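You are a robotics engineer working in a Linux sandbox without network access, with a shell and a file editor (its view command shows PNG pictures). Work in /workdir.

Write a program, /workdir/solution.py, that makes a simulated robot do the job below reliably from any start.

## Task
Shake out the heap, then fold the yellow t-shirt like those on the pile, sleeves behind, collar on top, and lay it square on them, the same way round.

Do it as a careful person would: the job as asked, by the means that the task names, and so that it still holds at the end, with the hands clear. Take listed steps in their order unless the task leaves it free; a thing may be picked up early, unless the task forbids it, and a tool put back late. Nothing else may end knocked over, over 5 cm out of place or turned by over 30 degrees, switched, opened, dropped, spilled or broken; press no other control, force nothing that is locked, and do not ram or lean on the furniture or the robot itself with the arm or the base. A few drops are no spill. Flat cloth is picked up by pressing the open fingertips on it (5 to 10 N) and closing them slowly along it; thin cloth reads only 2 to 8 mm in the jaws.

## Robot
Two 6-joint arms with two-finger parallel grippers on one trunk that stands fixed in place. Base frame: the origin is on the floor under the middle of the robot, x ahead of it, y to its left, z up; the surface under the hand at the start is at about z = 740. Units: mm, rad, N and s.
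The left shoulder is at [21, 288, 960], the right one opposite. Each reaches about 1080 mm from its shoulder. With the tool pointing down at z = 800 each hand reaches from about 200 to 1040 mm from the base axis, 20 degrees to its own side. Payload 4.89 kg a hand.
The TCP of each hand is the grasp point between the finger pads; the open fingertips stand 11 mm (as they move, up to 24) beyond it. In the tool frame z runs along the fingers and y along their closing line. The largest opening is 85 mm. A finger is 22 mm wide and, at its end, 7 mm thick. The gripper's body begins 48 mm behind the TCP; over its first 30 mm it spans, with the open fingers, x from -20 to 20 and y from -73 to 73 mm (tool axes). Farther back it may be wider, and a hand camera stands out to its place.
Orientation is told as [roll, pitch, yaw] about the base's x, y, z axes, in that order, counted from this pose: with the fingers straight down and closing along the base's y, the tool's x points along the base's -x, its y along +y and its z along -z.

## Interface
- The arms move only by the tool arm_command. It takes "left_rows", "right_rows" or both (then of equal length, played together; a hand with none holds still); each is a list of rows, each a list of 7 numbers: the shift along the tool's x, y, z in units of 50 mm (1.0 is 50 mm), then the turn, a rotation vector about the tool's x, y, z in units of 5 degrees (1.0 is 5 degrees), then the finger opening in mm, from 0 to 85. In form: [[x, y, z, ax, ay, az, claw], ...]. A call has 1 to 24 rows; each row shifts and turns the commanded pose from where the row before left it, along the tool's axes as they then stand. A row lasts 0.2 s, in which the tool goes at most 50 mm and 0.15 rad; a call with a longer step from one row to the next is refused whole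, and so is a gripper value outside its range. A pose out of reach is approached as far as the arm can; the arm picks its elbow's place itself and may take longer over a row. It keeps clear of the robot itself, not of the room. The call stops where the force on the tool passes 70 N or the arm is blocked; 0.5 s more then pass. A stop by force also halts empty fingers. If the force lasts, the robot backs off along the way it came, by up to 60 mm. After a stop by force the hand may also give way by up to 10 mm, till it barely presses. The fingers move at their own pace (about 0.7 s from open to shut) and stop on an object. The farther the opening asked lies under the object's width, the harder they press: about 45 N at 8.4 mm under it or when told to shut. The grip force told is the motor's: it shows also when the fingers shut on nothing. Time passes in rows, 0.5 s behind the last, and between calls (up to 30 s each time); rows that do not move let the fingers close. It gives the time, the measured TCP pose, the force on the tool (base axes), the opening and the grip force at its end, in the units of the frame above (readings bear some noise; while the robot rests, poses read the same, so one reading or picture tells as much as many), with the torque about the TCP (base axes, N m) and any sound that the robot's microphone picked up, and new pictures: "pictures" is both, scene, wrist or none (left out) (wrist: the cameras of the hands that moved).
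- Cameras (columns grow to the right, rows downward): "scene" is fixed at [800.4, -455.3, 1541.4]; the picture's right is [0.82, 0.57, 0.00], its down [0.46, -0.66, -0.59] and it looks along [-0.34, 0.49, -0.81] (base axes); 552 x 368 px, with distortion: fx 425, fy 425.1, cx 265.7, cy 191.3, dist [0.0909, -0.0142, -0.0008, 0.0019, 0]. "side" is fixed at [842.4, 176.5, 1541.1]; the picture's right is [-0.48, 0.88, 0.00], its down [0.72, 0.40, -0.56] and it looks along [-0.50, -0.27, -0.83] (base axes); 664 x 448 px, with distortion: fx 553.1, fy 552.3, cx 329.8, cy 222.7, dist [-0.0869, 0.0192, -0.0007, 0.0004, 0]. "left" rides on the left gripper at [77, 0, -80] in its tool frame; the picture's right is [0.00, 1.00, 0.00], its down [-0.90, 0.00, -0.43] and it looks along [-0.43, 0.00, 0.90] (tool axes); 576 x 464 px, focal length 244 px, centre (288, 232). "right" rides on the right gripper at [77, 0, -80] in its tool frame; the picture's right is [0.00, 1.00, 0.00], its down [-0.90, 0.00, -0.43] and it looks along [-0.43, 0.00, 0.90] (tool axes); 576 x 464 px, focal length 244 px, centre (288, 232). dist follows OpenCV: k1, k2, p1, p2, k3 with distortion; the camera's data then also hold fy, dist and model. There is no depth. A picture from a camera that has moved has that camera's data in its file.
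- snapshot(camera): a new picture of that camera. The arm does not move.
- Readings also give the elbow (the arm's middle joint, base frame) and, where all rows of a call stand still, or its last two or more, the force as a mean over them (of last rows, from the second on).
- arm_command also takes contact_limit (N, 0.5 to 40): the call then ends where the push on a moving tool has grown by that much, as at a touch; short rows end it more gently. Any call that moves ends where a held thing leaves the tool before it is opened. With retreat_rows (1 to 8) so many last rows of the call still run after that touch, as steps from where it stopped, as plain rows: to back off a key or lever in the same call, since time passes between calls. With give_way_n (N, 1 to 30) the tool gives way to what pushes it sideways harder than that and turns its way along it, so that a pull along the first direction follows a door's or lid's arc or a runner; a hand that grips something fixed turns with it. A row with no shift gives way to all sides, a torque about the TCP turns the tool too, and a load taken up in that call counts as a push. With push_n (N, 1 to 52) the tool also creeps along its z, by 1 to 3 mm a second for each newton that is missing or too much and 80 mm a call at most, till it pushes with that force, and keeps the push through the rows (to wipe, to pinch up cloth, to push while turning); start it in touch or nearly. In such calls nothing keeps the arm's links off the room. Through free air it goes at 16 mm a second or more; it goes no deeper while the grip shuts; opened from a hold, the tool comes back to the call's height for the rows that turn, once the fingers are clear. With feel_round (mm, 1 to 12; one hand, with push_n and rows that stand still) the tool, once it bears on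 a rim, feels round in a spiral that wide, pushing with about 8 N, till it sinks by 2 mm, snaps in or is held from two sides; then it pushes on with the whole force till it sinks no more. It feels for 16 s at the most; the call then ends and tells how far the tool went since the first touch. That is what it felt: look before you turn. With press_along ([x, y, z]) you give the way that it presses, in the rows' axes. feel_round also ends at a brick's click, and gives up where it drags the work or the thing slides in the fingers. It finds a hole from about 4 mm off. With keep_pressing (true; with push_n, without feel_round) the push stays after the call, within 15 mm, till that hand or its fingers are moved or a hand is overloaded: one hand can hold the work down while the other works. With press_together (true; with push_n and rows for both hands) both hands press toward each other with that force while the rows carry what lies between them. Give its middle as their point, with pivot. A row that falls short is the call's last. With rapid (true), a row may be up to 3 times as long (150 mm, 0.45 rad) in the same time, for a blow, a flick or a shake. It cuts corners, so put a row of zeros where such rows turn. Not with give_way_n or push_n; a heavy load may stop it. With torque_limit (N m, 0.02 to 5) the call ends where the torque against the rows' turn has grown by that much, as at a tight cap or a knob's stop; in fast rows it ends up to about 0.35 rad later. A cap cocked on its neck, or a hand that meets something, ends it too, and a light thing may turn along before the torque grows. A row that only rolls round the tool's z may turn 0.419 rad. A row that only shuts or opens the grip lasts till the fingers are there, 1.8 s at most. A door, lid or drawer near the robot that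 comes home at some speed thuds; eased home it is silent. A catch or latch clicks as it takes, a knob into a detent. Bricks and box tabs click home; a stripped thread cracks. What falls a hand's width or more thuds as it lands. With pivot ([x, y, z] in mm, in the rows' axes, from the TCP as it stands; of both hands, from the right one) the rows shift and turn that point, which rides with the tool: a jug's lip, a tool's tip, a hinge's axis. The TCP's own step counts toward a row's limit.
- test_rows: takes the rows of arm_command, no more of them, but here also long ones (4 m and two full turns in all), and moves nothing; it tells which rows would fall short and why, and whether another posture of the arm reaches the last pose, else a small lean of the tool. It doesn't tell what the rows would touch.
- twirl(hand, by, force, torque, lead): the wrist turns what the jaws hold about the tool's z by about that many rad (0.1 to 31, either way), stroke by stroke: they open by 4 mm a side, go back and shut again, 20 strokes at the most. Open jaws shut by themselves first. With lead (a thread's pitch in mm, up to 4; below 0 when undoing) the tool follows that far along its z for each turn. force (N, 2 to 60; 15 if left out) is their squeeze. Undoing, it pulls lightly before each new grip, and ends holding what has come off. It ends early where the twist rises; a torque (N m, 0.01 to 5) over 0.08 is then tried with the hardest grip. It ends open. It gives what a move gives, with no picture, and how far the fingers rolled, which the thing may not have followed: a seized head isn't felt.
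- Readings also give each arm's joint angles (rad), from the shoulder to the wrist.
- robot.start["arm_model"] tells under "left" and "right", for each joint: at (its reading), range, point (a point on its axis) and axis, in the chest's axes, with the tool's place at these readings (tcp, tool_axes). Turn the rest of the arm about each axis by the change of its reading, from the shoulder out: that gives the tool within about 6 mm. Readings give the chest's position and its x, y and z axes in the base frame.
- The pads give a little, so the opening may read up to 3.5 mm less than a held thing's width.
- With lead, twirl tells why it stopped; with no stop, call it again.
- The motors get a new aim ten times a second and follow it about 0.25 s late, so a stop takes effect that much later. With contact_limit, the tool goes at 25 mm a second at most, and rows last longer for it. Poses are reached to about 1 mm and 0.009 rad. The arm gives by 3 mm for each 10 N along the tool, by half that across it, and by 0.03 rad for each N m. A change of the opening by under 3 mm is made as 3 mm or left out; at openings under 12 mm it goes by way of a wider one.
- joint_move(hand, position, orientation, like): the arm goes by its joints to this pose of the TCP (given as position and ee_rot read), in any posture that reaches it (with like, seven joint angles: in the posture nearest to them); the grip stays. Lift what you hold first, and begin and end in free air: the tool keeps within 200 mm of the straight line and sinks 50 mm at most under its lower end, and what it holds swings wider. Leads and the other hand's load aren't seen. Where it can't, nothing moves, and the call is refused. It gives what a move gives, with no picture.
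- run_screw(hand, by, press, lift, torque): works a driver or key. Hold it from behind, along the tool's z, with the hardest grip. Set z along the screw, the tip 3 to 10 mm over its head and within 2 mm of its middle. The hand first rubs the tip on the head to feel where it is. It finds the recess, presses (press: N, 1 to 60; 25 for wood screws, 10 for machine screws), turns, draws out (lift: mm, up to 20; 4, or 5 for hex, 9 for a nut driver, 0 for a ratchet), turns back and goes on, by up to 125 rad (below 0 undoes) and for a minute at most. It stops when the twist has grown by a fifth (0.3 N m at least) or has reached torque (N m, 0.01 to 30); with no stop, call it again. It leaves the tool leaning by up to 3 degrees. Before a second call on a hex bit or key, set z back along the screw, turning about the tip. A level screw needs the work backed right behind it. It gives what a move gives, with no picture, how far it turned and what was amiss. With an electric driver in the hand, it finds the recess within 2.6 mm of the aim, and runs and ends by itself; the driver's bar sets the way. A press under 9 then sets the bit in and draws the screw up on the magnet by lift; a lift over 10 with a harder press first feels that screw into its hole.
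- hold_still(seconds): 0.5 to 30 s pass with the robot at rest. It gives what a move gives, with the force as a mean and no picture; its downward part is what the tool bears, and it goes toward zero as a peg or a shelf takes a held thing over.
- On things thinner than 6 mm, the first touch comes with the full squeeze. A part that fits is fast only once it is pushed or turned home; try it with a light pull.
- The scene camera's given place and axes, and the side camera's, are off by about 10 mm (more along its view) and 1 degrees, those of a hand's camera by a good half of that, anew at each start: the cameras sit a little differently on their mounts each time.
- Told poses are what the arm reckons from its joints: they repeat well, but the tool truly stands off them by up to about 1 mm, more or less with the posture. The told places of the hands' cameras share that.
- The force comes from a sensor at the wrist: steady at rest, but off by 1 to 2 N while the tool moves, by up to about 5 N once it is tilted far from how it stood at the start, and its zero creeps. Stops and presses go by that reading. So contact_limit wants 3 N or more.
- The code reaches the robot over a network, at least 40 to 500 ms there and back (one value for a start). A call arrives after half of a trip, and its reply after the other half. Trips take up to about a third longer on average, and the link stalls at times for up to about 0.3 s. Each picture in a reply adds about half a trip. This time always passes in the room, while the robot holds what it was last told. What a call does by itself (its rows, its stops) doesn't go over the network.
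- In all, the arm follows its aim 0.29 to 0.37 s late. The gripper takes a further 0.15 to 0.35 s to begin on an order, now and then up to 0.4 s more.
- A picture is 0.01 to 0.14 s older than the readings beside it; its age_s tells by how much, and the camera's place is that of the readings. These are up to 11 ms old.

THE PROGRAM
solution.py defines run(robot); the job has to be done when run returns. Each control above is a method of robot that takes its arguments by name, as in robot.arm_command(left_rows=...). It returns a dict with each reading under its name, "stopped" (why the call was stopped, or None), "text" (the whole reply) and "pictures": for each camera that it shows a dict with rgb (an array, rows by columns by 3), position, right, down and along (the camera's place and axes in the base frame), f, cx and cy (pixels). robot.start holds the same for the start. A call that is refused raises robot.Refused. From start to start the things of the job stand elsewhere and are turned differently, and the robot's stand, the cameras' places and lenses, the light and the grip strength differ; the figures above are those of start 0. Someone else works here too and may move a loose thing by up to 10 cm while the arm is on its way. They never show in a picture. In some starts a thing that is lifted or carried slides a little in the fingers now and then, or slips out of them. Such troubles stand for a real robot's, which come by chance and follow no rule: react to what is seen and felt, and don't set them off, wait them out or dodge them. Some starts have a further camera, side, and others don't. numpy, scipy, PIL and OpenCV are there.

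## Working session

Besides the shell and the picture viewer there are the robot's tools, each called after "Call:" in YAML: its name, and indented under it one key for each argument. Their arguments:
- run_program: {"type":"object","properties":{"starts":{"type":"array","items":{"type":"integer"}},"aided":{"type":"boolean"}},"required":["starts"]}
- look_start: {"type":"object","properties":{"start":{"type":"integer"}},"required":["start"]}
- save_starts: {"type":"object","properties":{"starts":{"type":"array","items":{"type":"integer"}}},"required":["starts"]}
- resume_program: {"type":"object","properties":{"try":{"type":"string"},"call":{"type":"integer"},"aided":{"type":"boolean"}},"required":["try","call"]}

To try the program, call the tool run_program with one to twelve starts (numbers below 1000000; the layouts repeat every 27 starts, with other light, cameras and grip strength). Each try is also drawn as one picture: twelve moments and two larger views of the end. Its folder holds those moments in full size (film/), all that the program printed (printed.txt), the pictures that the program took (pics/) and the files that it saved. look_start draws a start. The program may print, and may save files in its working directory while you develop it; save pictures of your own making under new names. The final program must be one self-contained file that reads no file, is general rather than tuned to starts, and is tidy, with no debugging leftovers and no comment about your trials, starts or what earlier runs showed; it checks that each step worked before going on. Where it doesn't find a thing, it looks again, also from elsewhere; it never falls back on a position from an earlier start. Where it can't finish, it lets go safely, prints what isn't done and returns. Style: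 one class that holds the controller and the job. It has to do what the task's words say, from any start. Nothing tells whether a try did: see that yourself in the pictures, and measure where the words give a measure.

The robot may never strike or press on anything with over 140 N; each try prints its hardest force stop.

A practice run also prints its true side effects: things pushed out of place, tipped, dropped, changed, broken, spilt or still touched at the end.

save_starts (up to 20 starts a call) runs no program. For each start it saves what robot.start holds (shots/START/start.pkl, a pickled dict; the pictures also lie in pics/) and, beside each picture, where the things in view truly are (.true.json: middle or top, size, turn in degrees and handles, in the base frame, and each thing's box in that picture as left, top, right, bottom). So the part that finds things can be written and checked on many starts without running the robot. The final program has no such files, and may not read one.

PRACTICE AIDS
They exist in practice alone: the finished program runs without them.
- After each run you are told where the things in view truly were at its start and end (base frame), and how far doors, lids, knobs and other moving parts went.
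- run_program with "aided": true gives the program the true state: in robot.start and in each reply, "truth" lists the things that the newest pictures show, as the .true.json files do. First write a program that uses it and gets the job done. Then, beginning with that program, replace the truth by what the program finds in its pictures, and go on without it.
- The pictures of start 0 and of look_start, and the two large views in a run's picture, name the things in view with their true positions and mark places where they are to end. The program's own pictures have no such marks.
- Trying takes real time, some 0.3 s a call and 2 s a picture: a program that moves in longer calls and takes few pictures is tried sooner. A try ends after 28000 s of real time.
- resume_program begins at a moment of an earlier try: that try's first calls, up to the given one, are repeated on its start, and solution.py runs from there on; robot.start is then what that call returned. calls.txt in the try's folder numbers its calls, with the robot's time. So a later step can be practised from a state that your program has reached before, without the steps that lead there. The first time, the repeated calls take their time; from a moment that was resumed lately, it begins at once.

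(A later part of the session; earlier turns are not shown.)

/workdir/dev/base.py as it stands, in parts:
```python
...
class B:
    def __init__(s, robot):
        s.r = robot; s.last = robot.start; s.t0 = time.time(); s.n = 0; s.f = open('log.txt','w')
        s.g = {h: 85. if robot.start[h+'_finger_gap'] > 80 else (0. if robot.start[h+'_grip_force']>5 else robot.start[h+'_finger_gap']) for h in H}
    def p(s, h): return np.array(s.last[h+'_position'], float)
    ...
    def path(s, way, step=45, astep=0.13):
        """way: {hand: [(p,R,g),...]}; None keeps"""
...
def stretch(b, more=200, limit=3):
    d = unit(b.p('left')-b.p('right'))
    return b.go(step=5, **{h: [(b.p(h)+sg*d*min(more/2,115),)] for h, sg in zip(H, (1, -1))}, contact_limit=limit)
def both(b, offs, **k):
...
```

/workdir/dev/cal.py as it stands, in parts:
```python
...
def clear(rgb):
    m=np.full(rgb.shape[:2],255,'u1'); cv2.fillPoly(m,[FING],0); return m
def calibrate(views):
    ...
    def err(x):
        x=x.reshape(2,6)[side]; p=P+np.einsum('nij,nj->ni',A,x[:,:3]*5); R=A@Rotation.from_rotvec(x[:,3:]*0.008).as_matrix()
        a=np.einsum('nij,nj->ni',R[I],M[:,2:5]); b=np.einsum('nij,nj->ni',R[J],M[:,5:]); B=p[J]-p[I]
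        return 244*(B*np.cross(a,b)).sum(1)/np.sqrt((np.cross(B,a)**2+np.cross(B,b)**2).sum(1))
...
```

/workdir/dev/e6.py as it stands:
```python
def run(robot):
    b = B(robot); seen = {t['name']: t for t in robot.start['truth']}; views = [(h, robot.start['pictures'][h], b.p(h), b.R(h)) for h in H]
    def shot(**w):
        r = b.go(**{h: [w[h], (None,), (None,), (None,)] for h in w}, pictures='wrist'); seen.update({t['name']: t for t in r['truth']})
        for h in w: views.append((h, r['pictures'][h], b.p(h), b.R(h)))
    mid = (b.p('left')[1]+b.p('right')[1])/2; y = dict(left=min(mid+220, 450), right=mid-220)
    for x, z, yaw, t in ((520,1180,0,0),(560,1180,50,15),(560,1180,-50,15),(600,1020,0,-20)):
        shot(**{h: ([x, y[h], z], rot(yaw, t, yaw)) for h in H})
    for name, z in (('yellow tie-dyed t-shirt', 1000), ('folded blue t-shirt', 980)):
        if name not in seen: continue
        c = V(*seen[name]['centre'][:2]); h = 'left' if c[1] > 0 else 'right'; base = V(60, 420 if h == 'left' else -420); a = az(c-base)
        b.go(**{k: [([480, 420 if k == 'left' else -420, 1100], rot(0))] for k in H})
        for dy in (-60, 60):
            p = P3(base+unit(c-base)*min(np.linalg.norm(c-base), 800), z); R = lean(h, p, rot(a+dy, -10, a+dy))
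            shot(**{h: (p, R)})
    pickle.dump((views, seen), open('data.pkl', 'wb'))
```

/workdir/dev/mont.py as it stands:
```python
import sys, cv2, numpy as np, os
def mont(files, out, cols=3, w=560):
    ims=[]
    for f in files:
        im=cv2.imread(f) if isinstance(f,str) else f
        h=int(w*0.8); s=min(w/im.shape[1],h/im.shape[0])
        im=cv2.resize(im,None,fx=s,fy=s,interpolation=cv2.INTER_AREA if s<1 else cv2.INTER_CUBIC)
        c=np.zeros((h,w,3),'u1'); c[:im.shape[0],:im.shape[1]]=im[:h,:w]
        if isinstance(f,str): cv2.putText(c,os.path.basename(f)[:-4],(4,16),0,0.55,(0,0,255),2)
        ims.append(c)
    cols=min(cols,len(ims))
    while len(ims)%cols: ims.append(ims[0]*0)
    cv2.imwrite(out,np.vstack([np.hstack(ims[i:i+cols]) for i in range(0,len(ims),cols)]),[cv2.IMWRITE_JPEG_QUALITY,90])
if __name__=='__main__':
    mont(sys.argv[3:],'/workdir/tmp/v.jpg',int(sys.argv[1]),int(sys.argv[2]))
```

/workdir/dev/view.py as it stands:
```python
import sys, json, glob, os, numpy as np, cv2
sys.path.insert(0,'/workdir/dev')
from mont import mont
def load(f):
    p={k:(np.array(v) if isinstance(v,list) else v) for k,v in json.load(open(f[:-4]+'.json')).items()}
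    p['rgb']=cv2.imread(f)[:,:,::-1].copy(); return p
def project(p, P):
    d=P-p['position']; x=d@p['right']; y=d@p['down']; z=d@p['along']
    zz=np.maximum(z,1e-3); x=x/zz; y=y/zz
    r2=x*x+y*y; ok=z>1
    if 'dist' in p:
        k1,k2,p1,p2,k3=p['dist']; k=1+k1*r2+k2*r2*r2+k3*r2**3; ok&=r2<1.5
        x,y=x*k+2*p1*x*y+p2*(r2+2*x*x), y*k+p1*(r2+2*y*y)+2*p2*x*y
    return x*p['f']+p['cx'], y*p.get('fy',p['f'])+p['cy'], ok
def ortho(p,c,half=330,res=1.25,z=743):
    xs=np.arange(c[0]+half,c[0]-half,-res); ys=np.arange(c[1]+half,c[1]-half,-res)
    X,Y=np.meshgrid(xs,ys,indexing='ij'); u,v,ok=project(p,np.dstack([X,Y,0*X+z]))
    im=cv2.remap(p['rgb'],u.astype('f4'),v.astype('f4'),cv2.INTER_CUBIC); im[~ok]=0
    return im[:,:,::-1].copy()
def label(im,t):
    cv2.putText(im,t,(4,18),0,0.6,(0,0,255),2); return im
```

View /workdir/tmp/v.jpg

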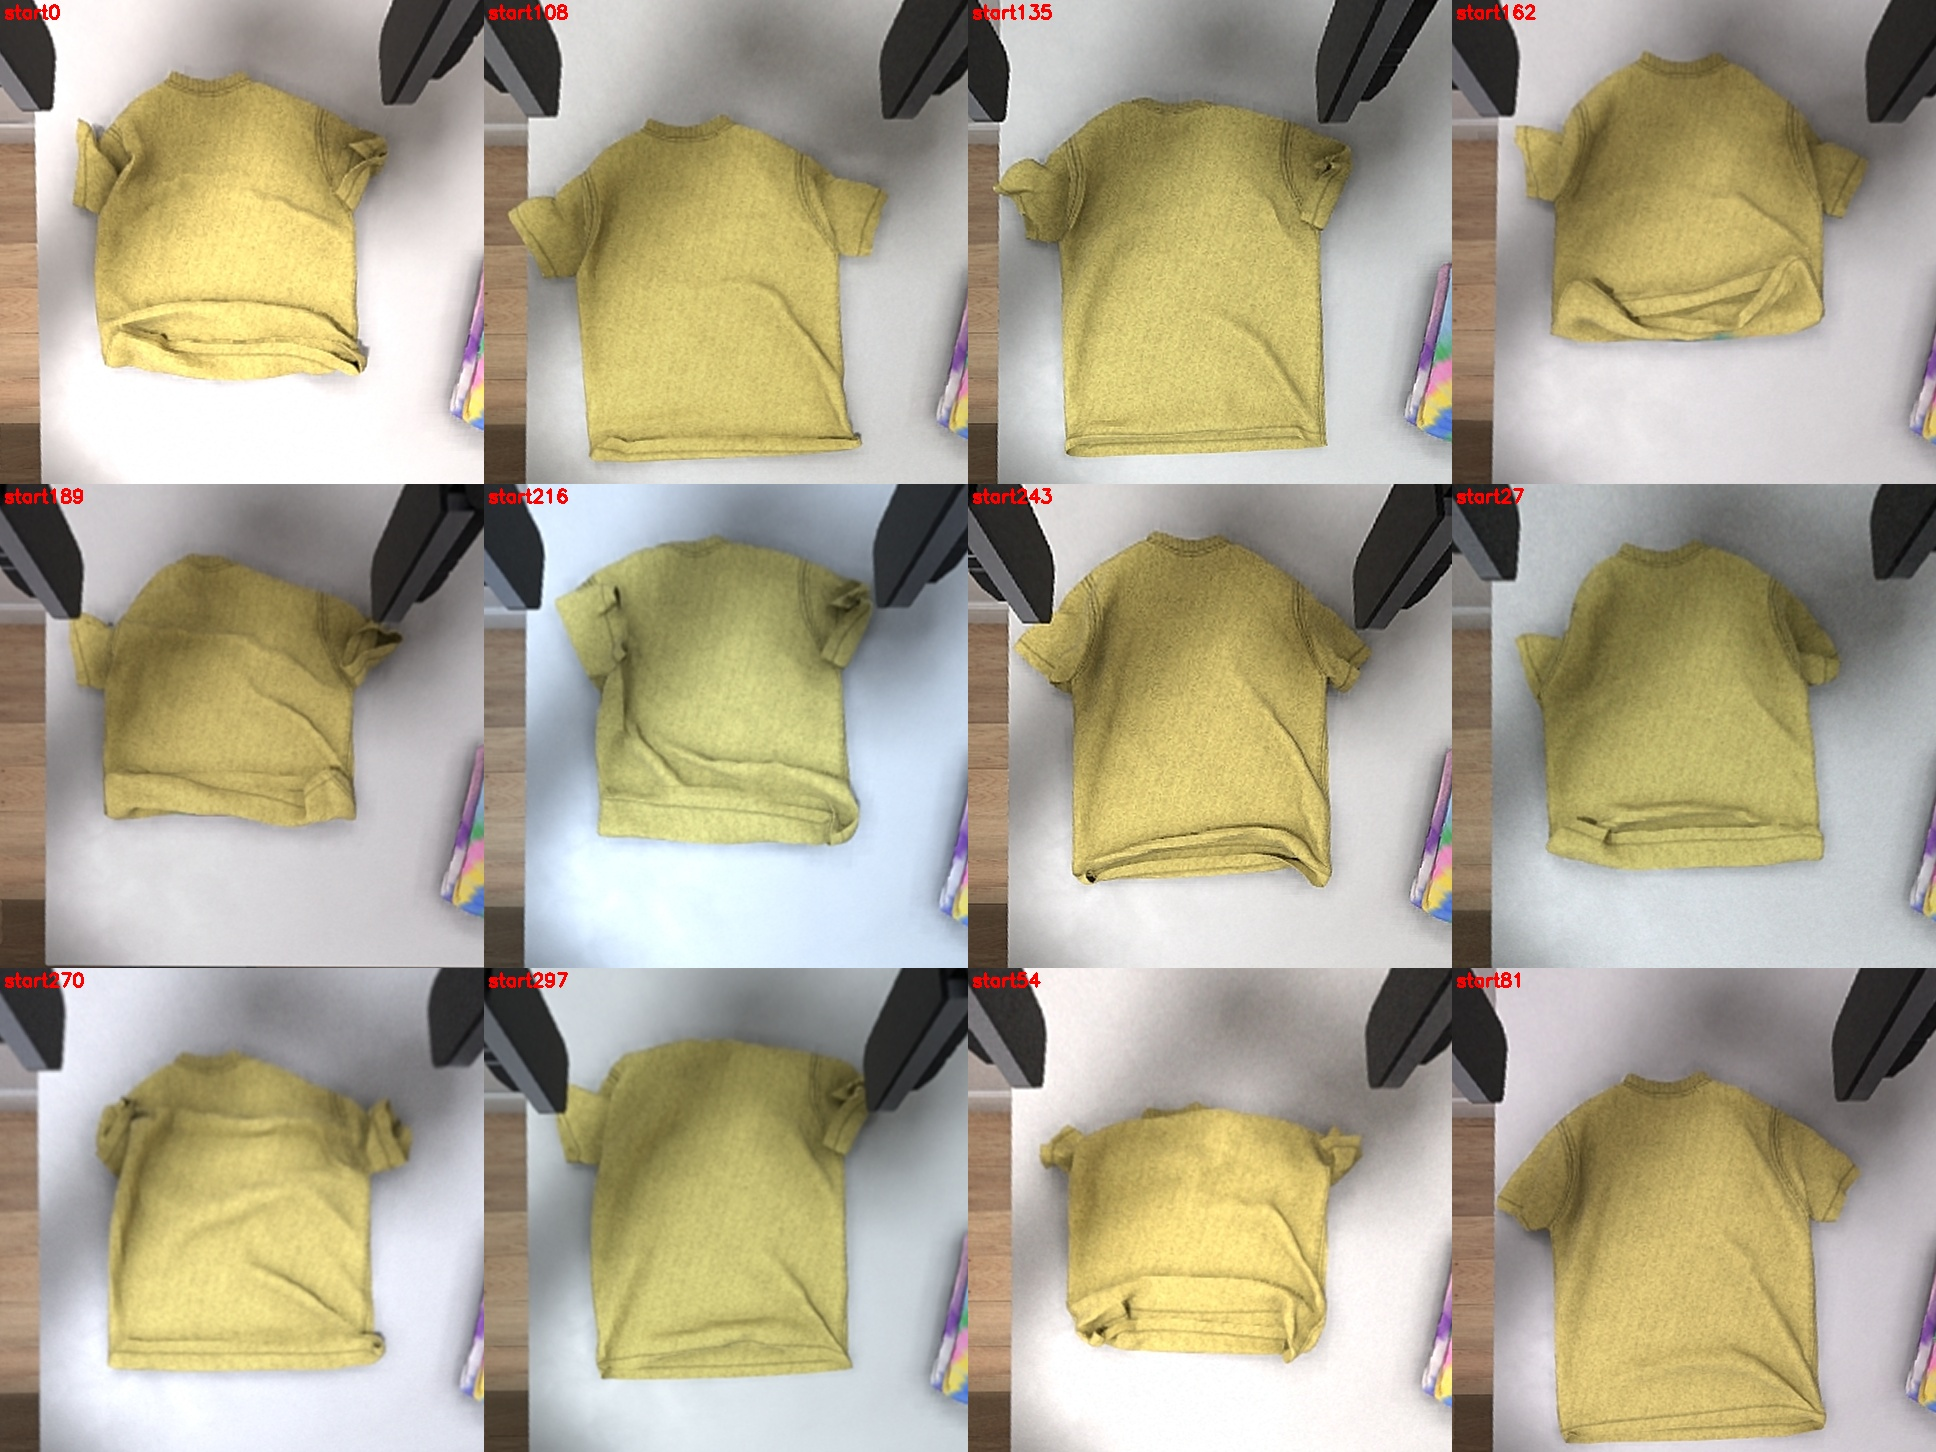

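```bash
cd /workdir; for s in 81 135 108; do echo == $s; grep -A1 -E '^#(1[2-9]|2[0-2]) ' runs/007_start$s/log.txt | cut -c1-150 | grep -v '^--'; done; python3 - <<'E'
import pickle,glob,json
import numpy as np
for s in range(30):
    st=pickle.load(open(f'/workdir/shots/{s}/start.pkl','rb'))
    T={}
    for f in glob.glob(f'/workdir/shots/{s}/pics/*.true.json'):
        for t in json.load(open(f))['things']: T[t['name'][:11]]=t
    print(s,st['chest position'],st['left_position'],st['right_position'],[ (t['centre'],t.get('yaw')) for k,t in T.items() if 'pink' not in k])
E
```

```text
== 81
#12 t=39.1 real=83.5 l [299.4, -21.6, 776.2] g=2.7 F=[1.2, -0.5, -0.4] r [301.0, -296.7, 778.2] g=2.4 F=[0.3, -0.2, 0.2] 
    T [[301, -312, 758], [301, -8, 760], [560, 70, 745], [592, -333, 741], [704, -127, 742]] 772.0 0.87
#13 t=40.5 real=21.4 l [299.6, -21.6, 776.3] g=21.8 F=[1.2, -0.2, -0.5] r [300.9, -296.5, 778.5] g=22.4 F=[0.0, -0.2, 0.2] 
    T [[293, -311, 753], [302, -14, 768], [560, 70, 745], [592, -333, 741], [703, -127, 742]] 773.0 0.91
#14 t=41.7 real=11.6 l [288.9, -22.0, 780.1] g=21.8 F=[0.5, 0.5, -0.1] r [300.9, -296.5, 778.6] g=22.4 F=[-0.1, -0.4, 0.4] 
    ["right hand out of reach, approached as far as the arm can: row 1 (row 1: the arm would meet the robot's body; short by 12.0 mm and 0.0 rad)"]
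#15 t=45.5 real=17.2 l [490.4, -151.7, 1118.9] g=85.3 F=[-0.4, -0.2, -1.2] r [488.4, -481.3, 1120.6] g=85.3 F=[-1.4, -0.3, -0.2] 
    T [[293, -311, 753], [273, -9, 753], [560, 70, 745], [592, -333, 741], [703, -127, 742]] 769.0 0.92
#16 t=49.7 real=11.6 l [546.4, 53.5, 768.4] g=36.0 F=[-0.3, -0.9, 0.0] r [288.3, -10.3, 770.0] g=36.4 F=[-0.5, -0.1, 0.5] 
    T [[293, -311, 753], [273, -9, 753], [560, 71, 743], [592, -333, 741], [703, -127, 742]] 766.0 0.92
#17 t=52.0 real=38.7 l [546.4, 52.6, 767.1] g=3.7 F=[0.5, -0.5, 6.5] r [289.2, -10.3, 766.4] g=2.4 F=[-0.4, -0.9, 6.8] 
    T [[282, -297, 752], [272, -11, 755], [564, 54, 741], [590, -334, 741], [698, -122, 742]] 765.0 0.91
#18 t=56.2 real=106.9 l [600.3, -198.6, 786.5] g=3.7 F=[-2.6, 0.6, -0.1] r [296.6, -147.1, 772.6] g=2.4 F=[1.0, -1.0, 1.5] 
    ['left hand out of reach, approached as far as the arm can: row 16 (row 16: joint 3 at its end (1 is at the shoulder); short by 18.0 mm and 0.035 
#19 t=57.7 real=23.7 l [600.7, -198.6, 786.8] g=21.8 F=[-1.1, 0.4, -0.2] r [296.7, -147.1, 773.1] g=22.4 F=[-0.6, -0.3, 3.0] 
    T [[285, -298, 751], [278, -140, 762], [616, -181, 759], [590, -334, 741], [697, -123, 742]] 783.0 0.62
#20 t=58.8 real=14.2 l [600.2, -200.6, 787.7] g=21.8 F=[-0.6, -0.6, -0.5] r [297.6, -157.8, 776.6] g=22.4 F=[-1.3, -0.6, 0.5] 
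    ['left hand out of reach, approached as far as the arm can: row 1 (row 1: joint 3 at its end (1 is at the shoulder); short by 10.0 mm and 0.0 rad)
#21 t=60.3 real=19.8 l [599.1, -198.5, 817.3] g=21.8 F=[-0.7, -0.4, -0.8] r [297.0, -157.8, 816.9] g=22.4 F=[-1.1, -0.9, -0.1] 
    ['left hand out of reach, approached as far as the arm can: row 1 (row 1: joint 3 at its end (1 is at the shoulder); short by 10.0 mm and 0.0 rad)
#22 t=62.2 real=6.7 l [502.0, -230.5, 827.8] g=36.4 F=[16.7, -2.2, -3.6] r [380.7, -208.6, 828.5] g=36.4 F=[-18.2, 1.8, 3.7] 
    ['left hand out of reach, approached as far as the arm can: row 3 (row 3: the arm would meet the other arm; short by 11.0 mm and 0.017 rad)', 'rig
== 135
#12 t=37.0 real=65.1 l [297.8, -19.7, 777.4] g=2.0 F=[-0.3, -0.1, 0.3] r [303.3, -299.9, 778.5] g=1.6 F=[0.2, -0.1, -0.4] 
    ["right hand out of reach, approached as far as the arm can: row 20 (row 20: the arm would meet the robot's body; short by 4.0 mm and 0.0 rad)"]
#13 t=38.3 real=16.8 l [298.1, -19.7, 777.5] g=21.6 F=[-0.3, 0.0, 0.3] r [303.5, -299.8, 778.2] g=21.6 F=[0.3, 0.0, -0.5] 
    T [[313, -312, 752], [304, -6, 753], [602, 69, 755], [629, -319, 751], [709, -132, 746]] 772.0 0.91
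#14 t=39.2 real=11.5 l [287.0, -20.3, 782.1] g=22.0 F=[-0.4, -0.2, 0.1] r [303.4, -299.8, 778.2] g=21.6 F=[0.3, 0.2, -0.5] 
    ["right hand out of reach, approached as far as the arm can: row 1 (row 1: the arm would meet the robot's body; short by 12.0 mm and 0.0 rad)"]
#15 t=42.9 real=15.1 l [491.0, -150.9, 1118.3] g=85.2 F=[-0.2, 0.0, 0.1] r [488.6, -479.5, 1121.5] g=85.2 F=[0.1, 0.8, -0.7] 
    T [[296, -308, 746], [289, -2, 753], [602, 69, 755], [629, -319, 751], [709, -132, 746]] 772.0 0.91
#16 t=46.8 real=11.4 l [589.1, 52.4, 768.3] g=36.4 F=[0.1, 0.1, 0.2] r [301.1, -6.5, 767.9] g=36.4 F=[0.1, 0.2, -0.2] 
    T [[296, -308, 746], [289, -3, 753], [607, 62, 743], [629, -319, 751], [709, -132, 746]] 772.0 0.91
#17 t=48.9 real=37.3 l [589.9, 51.0, 766.3] g=4.0 F=[0.6, 0.1, 6.4] r [301.8, -6.8, 766.0] g=2.3 F=[-0.4, -1.6, 9.0] 
    T [[285, -292, 746], [298, -8, 762], [609, 55, 752], [618, -316, 750], [707, -132, 745]] 769.0 0.9
#18 t=52.7 real=92.5 l [608.9, -197.9, 794.1] g=3.6 F=[-0.6, 0.8, -0.1] r [306.2, -138.8, 779.5] g=2.3 F=[0.3, -0.1, -0.2] 
    ['left hand out of reach, approached as far as the arm can: row 15 (row 15: joint 3 at its end (1 is at the shoulder); short by 9.0 mm and 0.017 r
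#19 t=54.0 real=26.1 l [608.8, -197.7, 794.1] g=21.6 F=[-0.2, 0.7, 0.0] r [306.2, -138.7, 779.5] g=22.4 F=[0.3, 0.0, -0.2] 
    T [[285, -292, 746], [302, -145, 776], [624, -187, 775], [618, -316, 750], [708, -133, 742]] 783.0 0.65
#20 t=54.9 real=12.3 l [608.1, -198.4, 795.3] g=21.6 F=[-0.1, 0.5, -0.1] r [307.1, -149.9, 783.9] g=22.4 F=[0.5, 0.4, -0.4] 
    ['left hand out of reach, approached as far as the arm can: row 1 (row 1: joint 3 at its end (1 is at the shoulder); short by 10.0 mm and 0.0 rad)
#21 t=56.0 real=17.0 l [607.1, -197.4, 824.7] g=21.6 F=[0.1, 0.7, -0.7] r [306.7, -150.2, 823.7] g=22.4 F=[0.4, -0.2, -0.2] 
    ['left hand out of reach, approached as far as the arm can: row 1 (row 1: joint 3 at its end (1 is at the shoulder); short by 10.0 mm and 0.0 rad)
#22 t=57.5 real=7.3 l [556.9, -211.9, 829.1] g=35.6 F=[-0.6, 0.6, 0.3] r [355.6, -174.4, 827.9] g=36.4 F=[0.0, 0.0, -0.1] stopped in row 3 (left hand)
    ['left hand out of reach, approached as far as the arm can: row 3 (row 3: the arm would meet the other arm; short by 21.0 mm and 0.035 rad)', 'rig
== 108
#12 t=42.5 real=85.0 l [299.4, -24.0, 776.6] g=4.1 F=[1.0, -0.2, -0.3] r [302.7, -297.6, 777.1] g=2.7 F=[0.1, -0.4, -0.2] 
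    ["right hand out of reach, approached as far as the arm can: row 20 (row 20: the arm would meet the robot's body; short by 3.0 mm and 0.0 rad)"]
#13 t=43.9 real=20.7 l [299.5, -24.0, 776.5] g=22.1 F=[0.6, -0.2, -0.6] r [303.1, -297.7, 777.3] g=22.1 F=[0.2, -0.2, 0.0] 
    T [[310, -314, 754], [298, -12, 752], [582, 93, 743], [584, -325, 752], [683, -112, 742]] 769.0 0.86
#14 t=44.9 real=11.7 l [288.5, -23.5, 780.5] g=22.1 F=[0.5, 0.2, 0.2] r [303.1, -297.8, 777.3] g=22.1 F=[0.0, -0.2, -0.2] 
    ["right hand out of reach, approached as far as the arm can: row 1 (row 1: the arm would meet the robot's body; short by 12.0 mm and 0.0 rad)"]
#15 t=48.7 real=16.5 l [488.6, -151.6, 1120.7] g=85.3 F=[1.1, 0.5, 0.8] r [489.7, -479.7, 1120.5] g=85.3 F=[-0.1, -0.2, -0.3] 
    T [[310, -314, 753], [292, -11, 748], [582, 93, 743], [584, -325, 752], [683, -112, 742]] 769.0 0.87
#16 t=52.8 real=14.6 l [569.9, 74.7, 767.5] g=36.4 F=[0.1, 0.5, 0.3] r [307.0, -13.1, 769.4] g=36.4 F=[-0.2, -0.1, -0.3] 
    T [[310, -314, 753], [293, -11, 747], [584, 92, 737], [584, -325, 752], [683, -112, 742]] 768.0 0.87
#17 t=59.2 real=122.7 l [570.7, 74.3, 766.4] g=4.1 F=[-1.6, 0.5, 6.8] r [308.0, -13.2, 767.0] g=4.4 F=[-0.7, -0.7, 7.4] 
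    T [[301, -303, 754], [301, -14, 752], [590, 78, 741], [577, -324, 753], [680, -111, 742]] 764.0 0.85
#18 t=63.1 real=137.1 l [620.3, -181.9, 797.0] g=3.7 F=[-2.4, 1.4, 0.8] r [313.2, -145.9, 780.3] g=4.1 F=[3.0, -1.1, -0.3] 
    ['left hand out of reach, approached as far as the arm can: row 15 (row 15: joint 3 at its end (1 is at the shoulder); short by 9.0 mm and 0.017 r
#19 t=64.5 real=37.5 l [620.3, -181.8, 797.0] g=21.8 F=[-0.7, 1.1, 0.7] r [313.4, -145.7, 779.4] g=22.1 F=[1.7, -0.9, -0.8] 
    T [[277, -305, 756], [305, -135, 770], [622, -175, 766], [577, -324, 753], [678, -109, 742]] 780.0 0.61
#20 t=65.4 real=12.0 l [620.2, -183.2, 797.7] g=21.8 F=[-0.9, 0.7, 1.1] r [314.8, -156.8, 783.6] g=22.1 F=[1.9, -1.2, -0.8] 
    ['left hand out of reach, approached as far as the arm can: row 1 (row 1: joint 3 at its end (1 is at the shoulder); short by 10.0 mm and 0.0 rad)
#21 t=66.8 real=17.2 l [619.1, -181.7, 827.2] g=21.8 F=[-0.7, 1.0, 1.9] r [314.6, -156.9, 823.7] g=22.1 F=[1.6, -1.1, -1.1] 
    ['left hand out of reach, approached as far as the arm can: row 1 (row 1: joint 3 at its end (1 is at the shoulder); short by 11.0 mm and 0.0 rad)
#22 t=68.6 real=6.3 l [511.5, -219.0, 835.1] g=36.7 F=[20.7, -3.4, -1.3] r [392.5, -207.5, 833.6] g=36.0 F=[-19.7, 3.8, 1.6] 
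    ['left hand out of reach, approached as far as the arm can: row 3 (row 3: the arm would meet the other arm; short by 12.0 mm and 0.017 rad)', 'rig
0 [0.0, -0.0, 960.1] [543.8, 135.7, 1105.1] [651.6, -373.5, 1040.4] [([654.0, -61.0, 774.0], None), ([402.0, -516.0, 771.0], -105.0)]
1 [0.1, 0.1, 960.0] [668.6, 291.9, 1077.8] [623.8, -259.3, 1079.5] [([622.0, -39.0, 774.0], None)]
2 [0.0, -0.0, 960.0] [465.9, 489.5, 1054.5] [474.1, 21.6, 1111.5] [([561.0, 484.0, 774.0], None)]
3 [-0.1, 0.0, 960.1] [668.4, 219.8, 1017.6] [588.0, -262.7, 1096.2] [([786.0, 0.0, 774.0], None), ([563.0, -549.0, 771.0], -105.0)]
4 [0.0, -0.1, 960.1] [630.2, 230.2, 1065.7] [522.0, -204.9, 1042.8] [([709.0, 17.0, 774.0], None)]
5 [0.1, 0.2, 960.0] [583.9, 297.4, 1008.8] [538.0, -155.6, 1087.3] [([646.0, 0.0, 774.0], None)]
6 [-0.1, -0.0, 960.1] [578.1, 310.3, 1019.7] [516.4, -217.6, 1047.3] [([767.0, 39.0, 774.0], None)]
7 [-0.0, -0.1, 960.0] [642.8, 312.9, 1087.5] [537.9, -156.8, 1107.9] [([691.0, 26.0, 774.0], None), ([473.0, -422.0, 771.0], -82.0)]
8 [-0.3, -0.1, 960.2] [544.0, 275.6, 1062.6] [604.4, -167.1, 1082.0] [([692.0, 108.0, 774.0], None), ([812.0, -353.0, 771.0], -13.0)]
9 [-0.1, 0.0, 960.0] [428.8, 484.2, 1083.6] [382.3, 67.0, 1108.6] [([484.0, 485.0, 774.0], None)]
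10 [0.0, -0.1, 960.0] [651.5, 472.0, 1031.7] [665.2, -183.0, 1009.8] [([705.0, 51.0, 774.0], None), ([918.0, -401.0, 771.0], -48.0)]
11 [0.1, 0.0, 960.1] [604.5, 330.7, 1110.9] [606.9, -202.4, 1007.6] [([636.0, 49.0, 774.0], None), ([871.0, -430.0, 771.0], -41.0)]
12 [0.1, 0.2, 960.1] [548.5, 114.4, 1106.1] [666.2, -455.5, 1076.1] [([577.0, -72.0, 774.0], None), ([418.0, -598.0, 771.0], -79.0)]
13 [-0.0, 0.0, 959.9] [399.6, 508.5, 1070.8] [559.5, 9.1, 1091.0] [([526.0, 395.0, 774.0], None), ([345.0, -94.0, 771.0], -85.0)]
14 [0.0, 0.0, 959.8] [579.5, 291.7, 1018.1] [542.3, -143.3, 1087.0] [([716.0, 30.0, 774.0], None)]
15 [0.2, 0.0, 960.1] [553.7, 286.2, 1058.3] [644.2, -246.3, 1062.3] [([706.0, 81.0, 774.0], None)]
16 [-0.0, -0.1, 960.1] [614.1, 391.4, 1045.0] [535.8, -163.3, 1070.6] [([760.0, 108.0, 774.0], None)]
17 [-0.0, 0.1, 960.1] [630.7, 489.3, 1089.4] [546.0, -126.3, 1053.3] [([775.0, 174.0, 774.0], None)]
18 [-0.2, 0.0, 959.9] [400.1, 515.7, 1090.7] [557.7, 52.7, 1055.7] [([486.0, 469.0, 774.0], None)]
19 [-0.1, -0.1, 959.9] [531.1, 179.1, 1093.5] [582.8, -366.3, 1014.9] [([815.0, -88.0, 774.0], None)]
20 [0.0, -0.0, 959.9] [506.0, 241.4, 1082.9] [663.8, -315.9, 1089.7] [([760.0, 45.0, 774.0], None)]
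21 [0.1, 0.0, 960.0] [432.0, 465.7, 1070.6] [472.9, 38.1, 1099.2] [([510.0, 443.0, 774.0], None)]
22 [-0.2, -0.0, 960.1] [690.6, 294.8, 1035.8] [555.7, -243.5, 1055.8] [([648.0, 6.0, 774.0], None)]
23 [-0.0, 0.1, 960.2] [514.9, 221.7, 1070.0] [621.7, -273.1, 1094.6] [([673.0, -2.0, 774.0], None)]
24 [0.0, 0.0, 960.1] [528.9, 186.5, 1109.8] [599.2, -381.0, 1036.8] [([757.0, -83.0, 774.0], None), ([536.0, -553.0, 771.0], -95.0)]
25 [-0.1, -0.2, 960.1] [563.9, 252.5, 1049.3] [533.4, -171.5, 1100.9] [([708.0, 105.0, 774.0], None)]
26 [0.1, -0.2, 960.0] [667.8, 221.1, 1017.1] [525.4, -195.1, 1039.4] [([811.0, -11.0, 774.0], None)]
27 [-0.0, 0.2, 960.0] [601.2, 113.3, 1082.3] [521.4, -347.9, 1066.1] [([654.0, -61.0, 774.0], None), ([402.0, -517.0, 771.0], -105.0)]
28 [-0.1, 0.1, 960.0] [677.8, 332.2, 1075.1] [533.1, -280.7, 1041.4] [([622.0, -39.0, 774.0], None), ([487.0, -577.0, 771.0], -95.0)]
29 [0.3, -0.3, 960.0] [510.6, 550.4, 1056.2] [559.6, 26.4, 1020.9] [([561.0, 484.0, 774.0], None)]
```

```bash
mkdir -p /workdir/src; cd /workdir; cat > tmp/tb.py <<'E'
import sys,glob,pickle,time,warnings; sys.path.insert(0,'dev')
from view import *
from cal import clear
from scipy import ndimage
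warnings.simplefilter('ignore')
def balance(rgb):
    c=rgb.astype('f4'); m=clear(rgb)>0; top=c.max(2); sat=1-c.min(2)/np.maximum(top,1)
    k=m&(sat<.22)&(top>110)&(top<250)
    g=np.median(c[k]/c[k].mean(1)[:,None],0)
    return c/g,g
ims=[]
cell=5.; st=np.arange(-1100,1100,cell); G=np.stack(np.meshgrid(700+st,st),-1)
for f in sorted(glob.glob('runs/009_*/cal.pkl')):
    v,seen=pickle.load(open(f,'rb')); S=[]; t=time.time()
    for h,p in v[:10]:
        u,w,ok=project(p,np.dstack([G,0*G[...,0]+740])); u=u.astype('f4'); w=w.astype('f4')
        c,g=balance(p['rgb']); c[clear(p['rgb'])==0]=np.nan
        im=cv2.remap(c,u,w,cv2.INTER_LINEAR,borderValue=(np.nan,)*3); im[~ok]=np.nan; S.append(im)
    S=np.array(S); M=np.nanmedian(S,0).astype('f4')
    hsv=cv2.cvtColor(np.nan_to_num(M)/255,cv2.COLOR_RGB2HSV)
    blue=(abs(hsv[...,0]-210)<30)&(hsv[...,1]>.2)
    k=np.unravel_index(cv2.blur(blue.astype('f4'),(30,30)).argmax(),blue.shape); c0=G[k]
    L=np.log(S.mean(3)+10)
    gr=np.stack([np.nan_to_num(np.nanmedian(np.roll(L,-1,a)-np.roll(L,1,a),0)) for a in (2,1)],-1)
    mag=np.linalg.norm(gr,axis=-1); k=mag>.04
    P=G[k]-c0; N=-gr[k]/mag[k][:,None]; W=np.minimum(mag[k],.12)/.12
    def votes(a,keep=True):
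        n=np.array([np.cos(a),np.sin(a)]); k=(N@n>.94)&keep
        return ndimage.uniform_filter1d(np.histogram(P[k]@n,np.arange(40,1600,5),weights=W[k])[0],3)*3
    A=np.radians(np.arange(0,90,.5)); q=np.arange(4)*np.pi/2
    a=max(A,key=lambda a: sum(votes(a+b).max() for b in q))
    Ns=np.c_[np.cos(a+q),np.sin(a+q)]; d=np.full(4,1600.)
    for it in range(2):
        sc=[]
        for i in range(4):
            keep=(P@Ns[i-1]<d[i-1])&(P@Ns[i-3]<d[i-3]); h=votes(a+q[i],keep); sc.append(int(h.max()))
            d[i]=42.5+5*h.argmax() if h.max()>120 else 1600
    d+=Ns@c0
    print(f[9:16],c0,np.degrees(a).round(1),d.round(),sc,d[0]+d[2],d[1]+d[3],round(time.time()-t,1))
    im=np.nan_to_num(M).clip(0,255).astype('u1')[:,:,::-1].copy()
    ins=((G@Ns.T)<d).all(-1).astype('u1'); cv2.drawContours(im,cv2.findContours(ins,0,1)[0],-1,(0,0,255),1)
    ims.append(label(im.transpose(1,0,2)[::-1,::-1][40:380].copy(),f[9:16]))
cv2.imwrite('tmp/v.jpg',np.vstack([np.hstack(ims[i:i+4]) for i in range(0,12,4)]))
E
python3 tmp/tb.py
```

```text
start0/ [ 440. -550.] 89.5 [  91. -242. 2146. 1032.] [337, 398, 32, 559] 2237.5000000000005 789.9999999999998 1.6
start13 [ 380. -115.] 0.0 [ 982.  538. -188.  882.] [690, 394, 477, 169] 795.0 1420.0 1.5
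start16 [1025. -445.] 45.0 [ 983. -312. -183. 2639.] [419, 419, 469, 81] 800.0 2327.5 1.5
start19 [1015. -485.] 45.0 [ 927. -413. -132. 2661.] [539, 389, 522, 40] 794.9999999999999 2247.5 2.2
start2/ [1030.  360.] 0.0 [2630.  928. -362. -133.] [104, 564, 398, 702] 2267.5 794.9999999999998 1.6
start21 [955. 345.] 89.5 [ 936. -309. -141. 2552.] [557, 359, 775, 50] 795.0000000000002 2242.5 1.5
start22 [ 960. -415.] 45.0 [ 933. -265. -138. 2572.] [489, 333, 539, 86] 794.9999999999999 2307.5 1.4
start24 [ 580. -595.] 0.0 [1138.   88. -333. 2195.] [595, 428, 503, 25] 804.9999999999999 2282.5 1.4
start26 [ 640. -590.] 0.0 [1182.  138. -383. 2190.] [634, 409, 558, 5] 799.9999999999999 2327.5 1.6
start6/ [1005. -485.] 45.0 [ 930. -311. -135. 2654.] [498, 430, 530, 36] 794.9999999999998 2342.5 1.5
start8/ [ 855. -330.] 45.0 [ 929. -215. -134. 1615.] [539, 325, 488, 121] 794.9999999999999 1400.0 1.4
start9/ [975. 345.] 0.0 [1678.  932. -262. -133.] [121, 591, 351, 723] 1415.0 799.9999999999998 2.1
```

View /workdir/tmp/v.jpg

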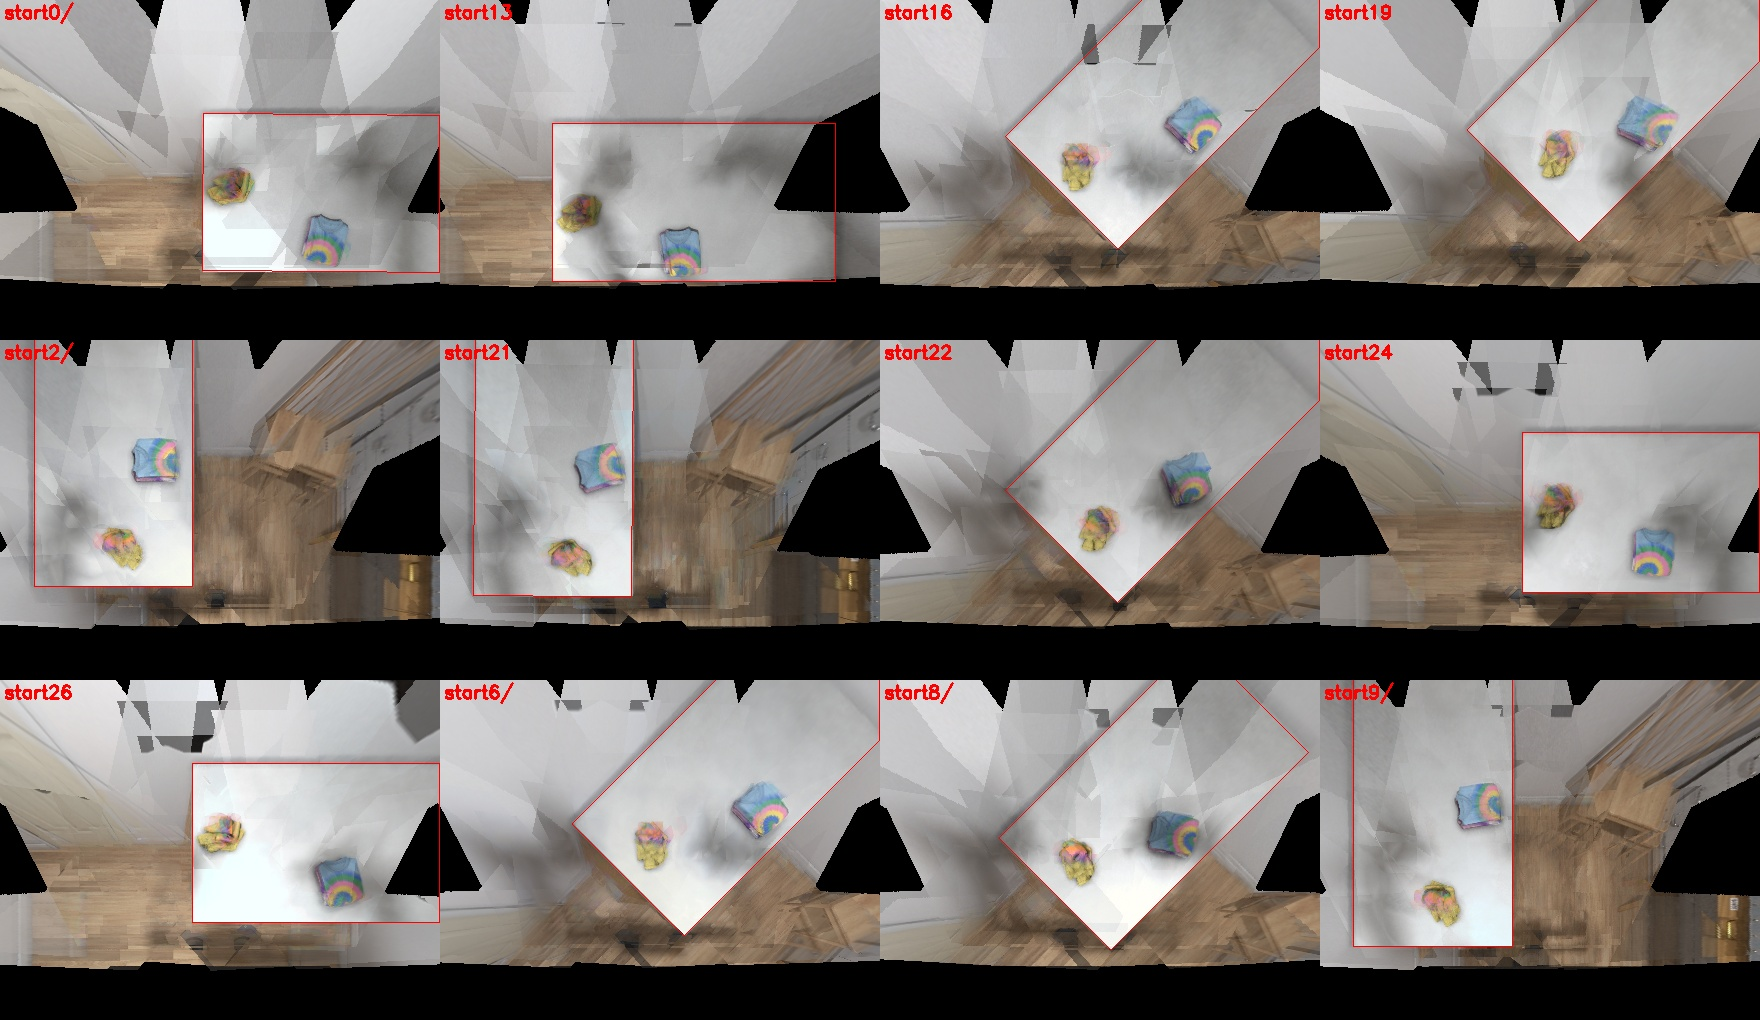

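```bash
cd /workdir; cat > src/main.py <<'E'
"""Shake out a heaped T-shirt, fold it, and lay it on the pile of folded shirts.

Lengths are in mm and angles in rad.
A pose is [x, y, z, yaw, lean x, lean y, opening], told for the tips of the shut fingers.
A station is a pose with an eighth number: how far the hand may lean from it to stay in reach.
A track is the list of stations that one hand goes through.
A frame is [x, y, heading]; a shirt's frame lies mid-hem (or mid-fold) and heads for the collar.
"""
import itertools
import warnings

import cv2
import numpy as np
from scipy import ndimage
from scipy.optimize import least_squares
from scipy.spatial.distance import cdist
from scipy.spatial.transform import Rotation

HANDS = ('left', 'right')
SIDE = {'left': 1, 'right': -1}
BASE = {hand: np.array([60.0, 420.0 * SIDE[hand], 960.0]) for hand in HANDS}
PARK = {hand: np.array([430.0, 560.0 * SIDE[hand], 1060, 0, 0, 0, 85]) for hand in HANDS}
UP = np.array([0.0, 0.0, 1.0])
POINTING_DOWN = np.diag([-1.0, 1.0, -1.0])
FINGERTIP = 24.0
HAND_BALLS = np.array([
    (0, 0, -16, 24), (0, 0, -49, 32), (0, 35, -84, 30), (0, -35, -84, 30), (77, 0, -109, 28),
    (-48, 0, -124, 26), (0, 0, -124, 44), (0, 0, -164, 44), (0, 0, -214, 46), (0, 0, -266, 48),
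    (0, 0, -314, 46)], float)
LEANS = np.array([(0.0, 0.0)] + [
    (size * np.cos(turn), size * np.sin(turn))
    for size, count in ((0.2, 8), (0.4, 8), (0.6, 12), (0.85, 12), (1.1, 12))
    for turn in np.arange(count) * 2 * np.pi / count])
PRESSED, LANDING, FREE = 0.0, 0.45, 1.0
FINGERS_IN_PICTURE = np.array([
    (0, 335), (90, 325), (145, 262), (230, 262), (240, 330), (228, 392), (348, 392), (336, 330),
    (346, 262), (431, 262), (486, 325), (576, 335), (576, 464), (0, 464)])

TABLE = 740.0
CRUISE = 140.0
CELL = 2.0

HALF_WIDTH = 154.0
LENGTH = 436.0
CUFF = np.array([315.0, 228.0])
SHOULDER = np.array([385.0, 145.0])
HEM_EDGES = [[(110, HALF_WIDTH), (0, HALF_WIDTH), (0, -HALF_WIDTH), (110, -HALF_WIDTH)]]
BODY_EDGES = [[(220, HALF_WIDTH + 4), (0, HALF_WIDTH), (0, -HALF_WIDTH), (220, -HALF_WIDTH - 4)]]
FLAT_OUTLINE = [[(0, HALF_WIDTH), CUFF, (LENGTH, 50), (LENGTH, -50), CUFF * (1, -1),
                 (0, -HALF_WIDTH), (0, HALF_WIDTH)]]

JAW = 36.0
HEM_INSET = -5.0
SWEEP = (45.0, 6.0, 0.0)
LAND_LEAN = 0.4
PACKET_JAW = 50.0
PACKET_INSET = 12.0
SHAKES = 3
SETTLE = 2.0


def wrap(angle):
    return (angle + np.pi) % (2 * np.pi) - np.pi


def heading(vector):
    return np.arctan2(vector[..., 1], vector[..., 0])


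def direction(angle):
    return np.stack([np.cos(angle), np.sin(angle)], -1)


def length(vector):
    return np.linalg.norm(vector, axis=-1)


def turned(points, angle):
    x, y = np.moveaxis(np.asarray(points, float), -1, 0)
    cos, sin = np.cos(angle), np.sin(angle)
    return np.stack([x * cos - y * sin, x * sin + y * cos], -1)


def to_world(frame, points):
    return frame[..., :2] + turned(points, frame[..., 2])


def to_frame(frame, points):
    return turned(points - frame[:2], -frame[2])


def dotted(lines, spacing):
    """Points about `spacing` apart along each of these polylines."""
    pieces = [np.linspace(a, b, int(length(b - a) / spacing) + 1, endpoint=False)
              for line in lines for a, b in zip(np.array(line[:-1]), np.array(line[1:]))]
    return np.vstack(pieces)


def grid_around(centre, reach, cell):
    steps = np.arange(-reach, reach, cell)
    return np.stack(np.meshgrid(centre[0] + steps, centre[1] + steps), -1)


def leaning(lean):
    return Rotation.from_rotvec(np.c_[lean[:, 1], -lean[:, 0], np.zeros(len(lean))])


def tool_axes(poses):
    yaw = Rotation.from_rotvec(np.outer(poses[:, 3], UP))
    return (leaning(poses[:, 4:6]) * yaw).as_matrix() @ POINTING_DOWN


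class ShirtFolder:
    """Drives the two arms and does the job."""

    def __init__(self, robot):
        self.robot = robot
        self.state = robot.start
        self.pose = {hand: PARK[hand].copy() for hand in HANDS}
        self.mounts = {hand: np.zeros(6) for hand in HANDS}
        self.edges = np.zeros((0, 3))
        self.walls = np.zeros((0, 3))
        self.pile = None
        self.shirt_place = None
        self.random = np.random.default_rng(0)
        self.read_poses()

    # ------------------------------------------------------------------ the arms and their room

    def arm(self, hand, poses):
        """For each pose: the arm's margin to its limits and the room, and balls that cover it."""
        base, side = BASE[hand], SIDE[hand]
        axes = tool_axes(poses)
        wrist = poses[:, :3] - (242 + FINGERTIP) * axes[:, :, 2]
        away = (wrist - base)[:, :2]
        swing = heading(away) + side * np.arcsin(np.minimum(134 / length(away), 1))
        outward = np.c_[direction(swing), np.zeros(len(poses))]
        across = np.cross(UP, outward)
        link = np.cross(axes[:, :, 2], across)
        link /= length(link)[:, None]
        joint = wrist - 100 * link
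        radius, rise = ((joint - base) * outward).sum(1), joint[:, 2] - base[2]
        span = np.hypot(radius, rise)
        bend = np.arccos(np.clip((425 ** 2 + span ** 2 - 392 ** 2) / (850 * span), -1, 1))
        pitch = (np.arctan2(rise, radius) + bend)[:, None]
        upper = 425 * (np.cos(pitch) * outward + np.sin(pitch) * UP)
        offset = side * across
        forearm, elbow = joint + 127 * offset, base + upper + 7 * offset
        centres = [poses[:, :3] + axes @ ball[:3] for ball in HAND_BALLS]
        centres += [joint, joint - 45 * link, joint + 63 * offset, forearm, forearm + 35 * offset]
        centres += [forearm + (elbow - forearm) * part for part in (0.2, 0.4, 0.6, 0.8, 1)]
        centres += [base + 138 * offset + upper * part for part in (0.2, 0.4, 0.6, 0.8, 1)]
        sizes = np.r_[HAND_BALLS[:, 3], 48, 46, 46, 50, 48, 45, 45, 45, 50, 60, 55, 55, 55, 55, 60]
        centres = np.stack(centres, 1)
        near, size = centres[:, :16], sizes[:16]
        roll = np.arctan2((axes[:, :, 1] * link).sum(1), -(axes[:, :, 0] * link).sum(1))
        floor = np.full(near.shape[:2], TABLE)
        if self.pile:
            floor[self.from_pile(near[..., :2]) < size] = self.pile['top']
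        margins = [
            802 - span, span - 215, radius - 178, 100 * (2.9 - abs(roll)),
            100 * (3.3 - abs(poses[:, 3] - swing)),
            (near[..., 0] - size - np.where(near[..., 2] < 900, 170, 65)).min(1),
            2 * (near[..., 2] - size - floor)[:, 2:].min(1)]
        for wall in self.walls:
            margins.append((wall[2] - 25 - centres[..., :2] @ wall[:2] - sizes).min(1))
        return np.min(margins, 0), np.dstack([centres, np.tile(sizes, (len(poses), 1))])

    @staticmethod
    def gaps(balls, others):
        """The clearance between each posture of one arm and each posture of the other."""
        a, b = balls.reshape(-1, 4), others.reshape(-1, 4)
        gaps = cdist(a[:, :3], b[:, :3]) - a[:, 3:] - b[:, 3]
        return gaps.reshape(len(balls), -1, len(others), others.shape[1]).min((1, 3))

    def margin(self, paths):
        """The least margin along these paths, to the limits, the room and the other arm."""
        count = len(next(iter(paths.values())))
        (margins, left), (others, right) = [
            self.arm(hand, paths.get(hand, np.tile(self.pose[hand], (count, 1)))) for hand in HANDS]
        gap = min(self.gaps(a[None], b[None])[0, 0] for a, b in zip(left, right))
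        return min(margins.min(), others.min(), gap)

    def from_edges(self, points):
        """How far these points lie inside the table's edges."""
        return (self.edges[:, 2] - points @ self.edges[:, :2].T).min(-1)

    def from_pile(self, points):
        """How far these points lie outside the pile."""
        size = self.pile['size']
        beyond = abs(to_frame(self.pile['frame'], points) - (size[0] / 2, 0)) - size / 2
        return length(np.maximum(beyond, 0)) + np.minimum(beyond.max(-1), 0)

    # ------------------------------------------------------------------ moving

    def read_poses(self):
        """Take the commanded poses from the readings."""
        for hand in HANDS:
            turn = Rotation.from_euler('xyz', self.state[hand + '_ee_rot'])
            fingers = -turn.apply(UP)
            tip = np.array(self.state[hand + '_position']) + FINGERTIP * fingers
            lean = fingers[:2] / np.sinc(np.arccos(min(-fingers[2], 1)) / np.pi)
            yaw = heading((leaning(lean[None]).inv() * turn).apply((1, 0, 0))[0])
            before = self.pose[hand][3]
            self.pose[hand] = np.r_[tip, before + wrap(yaw - before), lean, self.pose[hand][6]]

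    def holds(self, hand):
        return self.pose[hand][6] == 0 and 0.9 < self.state[hand + '_finger_gap'] < 40

    def command(self, paths, **options):
        """One call with a row for each pose. Tells whether it ran to its end."""
        for hand, path in paths.items():
            poses = np.vstack([self.pose[hand], path])
            axes = tool_axes(poses)
            back = axes[:-1].transpose(0, 2, 1)
            shifts = back @ np.diff(poses[:, :3] - FINGERTIP * axes[:, :, 2], axis=0)[..., None]
            turns = Rotation.from_matrix(back @ axes[1:]).as_rotvec()
            rows = np.c_[shifts[..., 0] / 50, np.degrees(turns) / 5, path[:, 6]]
            options[hand + '_rows'] = rows.tolist()
        self.state = self.robot.arm_command(**options)
        self.pose.update({hand: path[-1].copy() for hand, path in paths.items()})
        stopped = self.state['stopped'] or ''
        if 'out of reach' in self.state['text']:
            stopped = 'a pose was out of reach'
        if stopped:
            self.read_poses()
            if 'left the tool' not in stopped and 'as was asked' not in stopped:
                raise RuntimeError(stopped)
        return not stopped

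    def in_rows(self, ways, step, turn):
        """Cut the hands' ways into rows that they play together."""
        ways = {hand: np.vstack([self.pose[hand], np.array(way)[:, :7]])
                for hand, way in ways.items()}
        moves = np.array([np.diff(way, axis=0) for way in ways.values()])
        turns = abs(moves[..., 3]) + length(moves[..., 4:6])
        counts = np.maximum(length(moves[..., :3]) / step, turns / turn).max(0).astype(int) + 1
        paths = {}
        for hand, way in ways.items():
            paths[hand] = np.vstack([np.linspace(np.r_[a[:6], b[6]], b, count + 1)[1:]
                                     for a, b, count in zip(way, way[1:], counts)])
        return paths

    def glide(self, ways, step=40, turn=0.14, **options):
        """Go through these poses. If cloth slips out on the way, the hands go on without it."""
        paths = self.in_rows(ways, step, turn)
        if self.margin(paths) < min(-14, self.margin({'left': self.pose['left'][None]}) - 2):
            raise RuntimeError('the way is not clear')
        while len(next(iter(paths.values()))):
            part = {hand: path[:24] for hand, path in paths.items()}
            if self.command(part, **options):
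                paths = {hand: path[24:] for hand, path in paths.items()}
            elif 'contact_limit' in options:
                return
            else:
                done = np.argmin(sum(length(part[hand][:, :3] - self.pose[hand][:3])
                                     for hand in part))
                paths = self.in_rows({hand: path[done:] for hand, path in paths.items()},
                                     step, turn)

    @staticmethod
    def swing(hand, start, end):
        """Poses on an arc round the arm's base."""
        base, ends = BASE[hand][:2], []
        for pose in (start, end):
            angle = heading(pose[:2] - base)
            ends.append(np.r_[length(pose[:2] - base), angle, pose[2:4], turned(pose[4:6], -angle)])
        way = np.linspace(*ends, 13)[1:]
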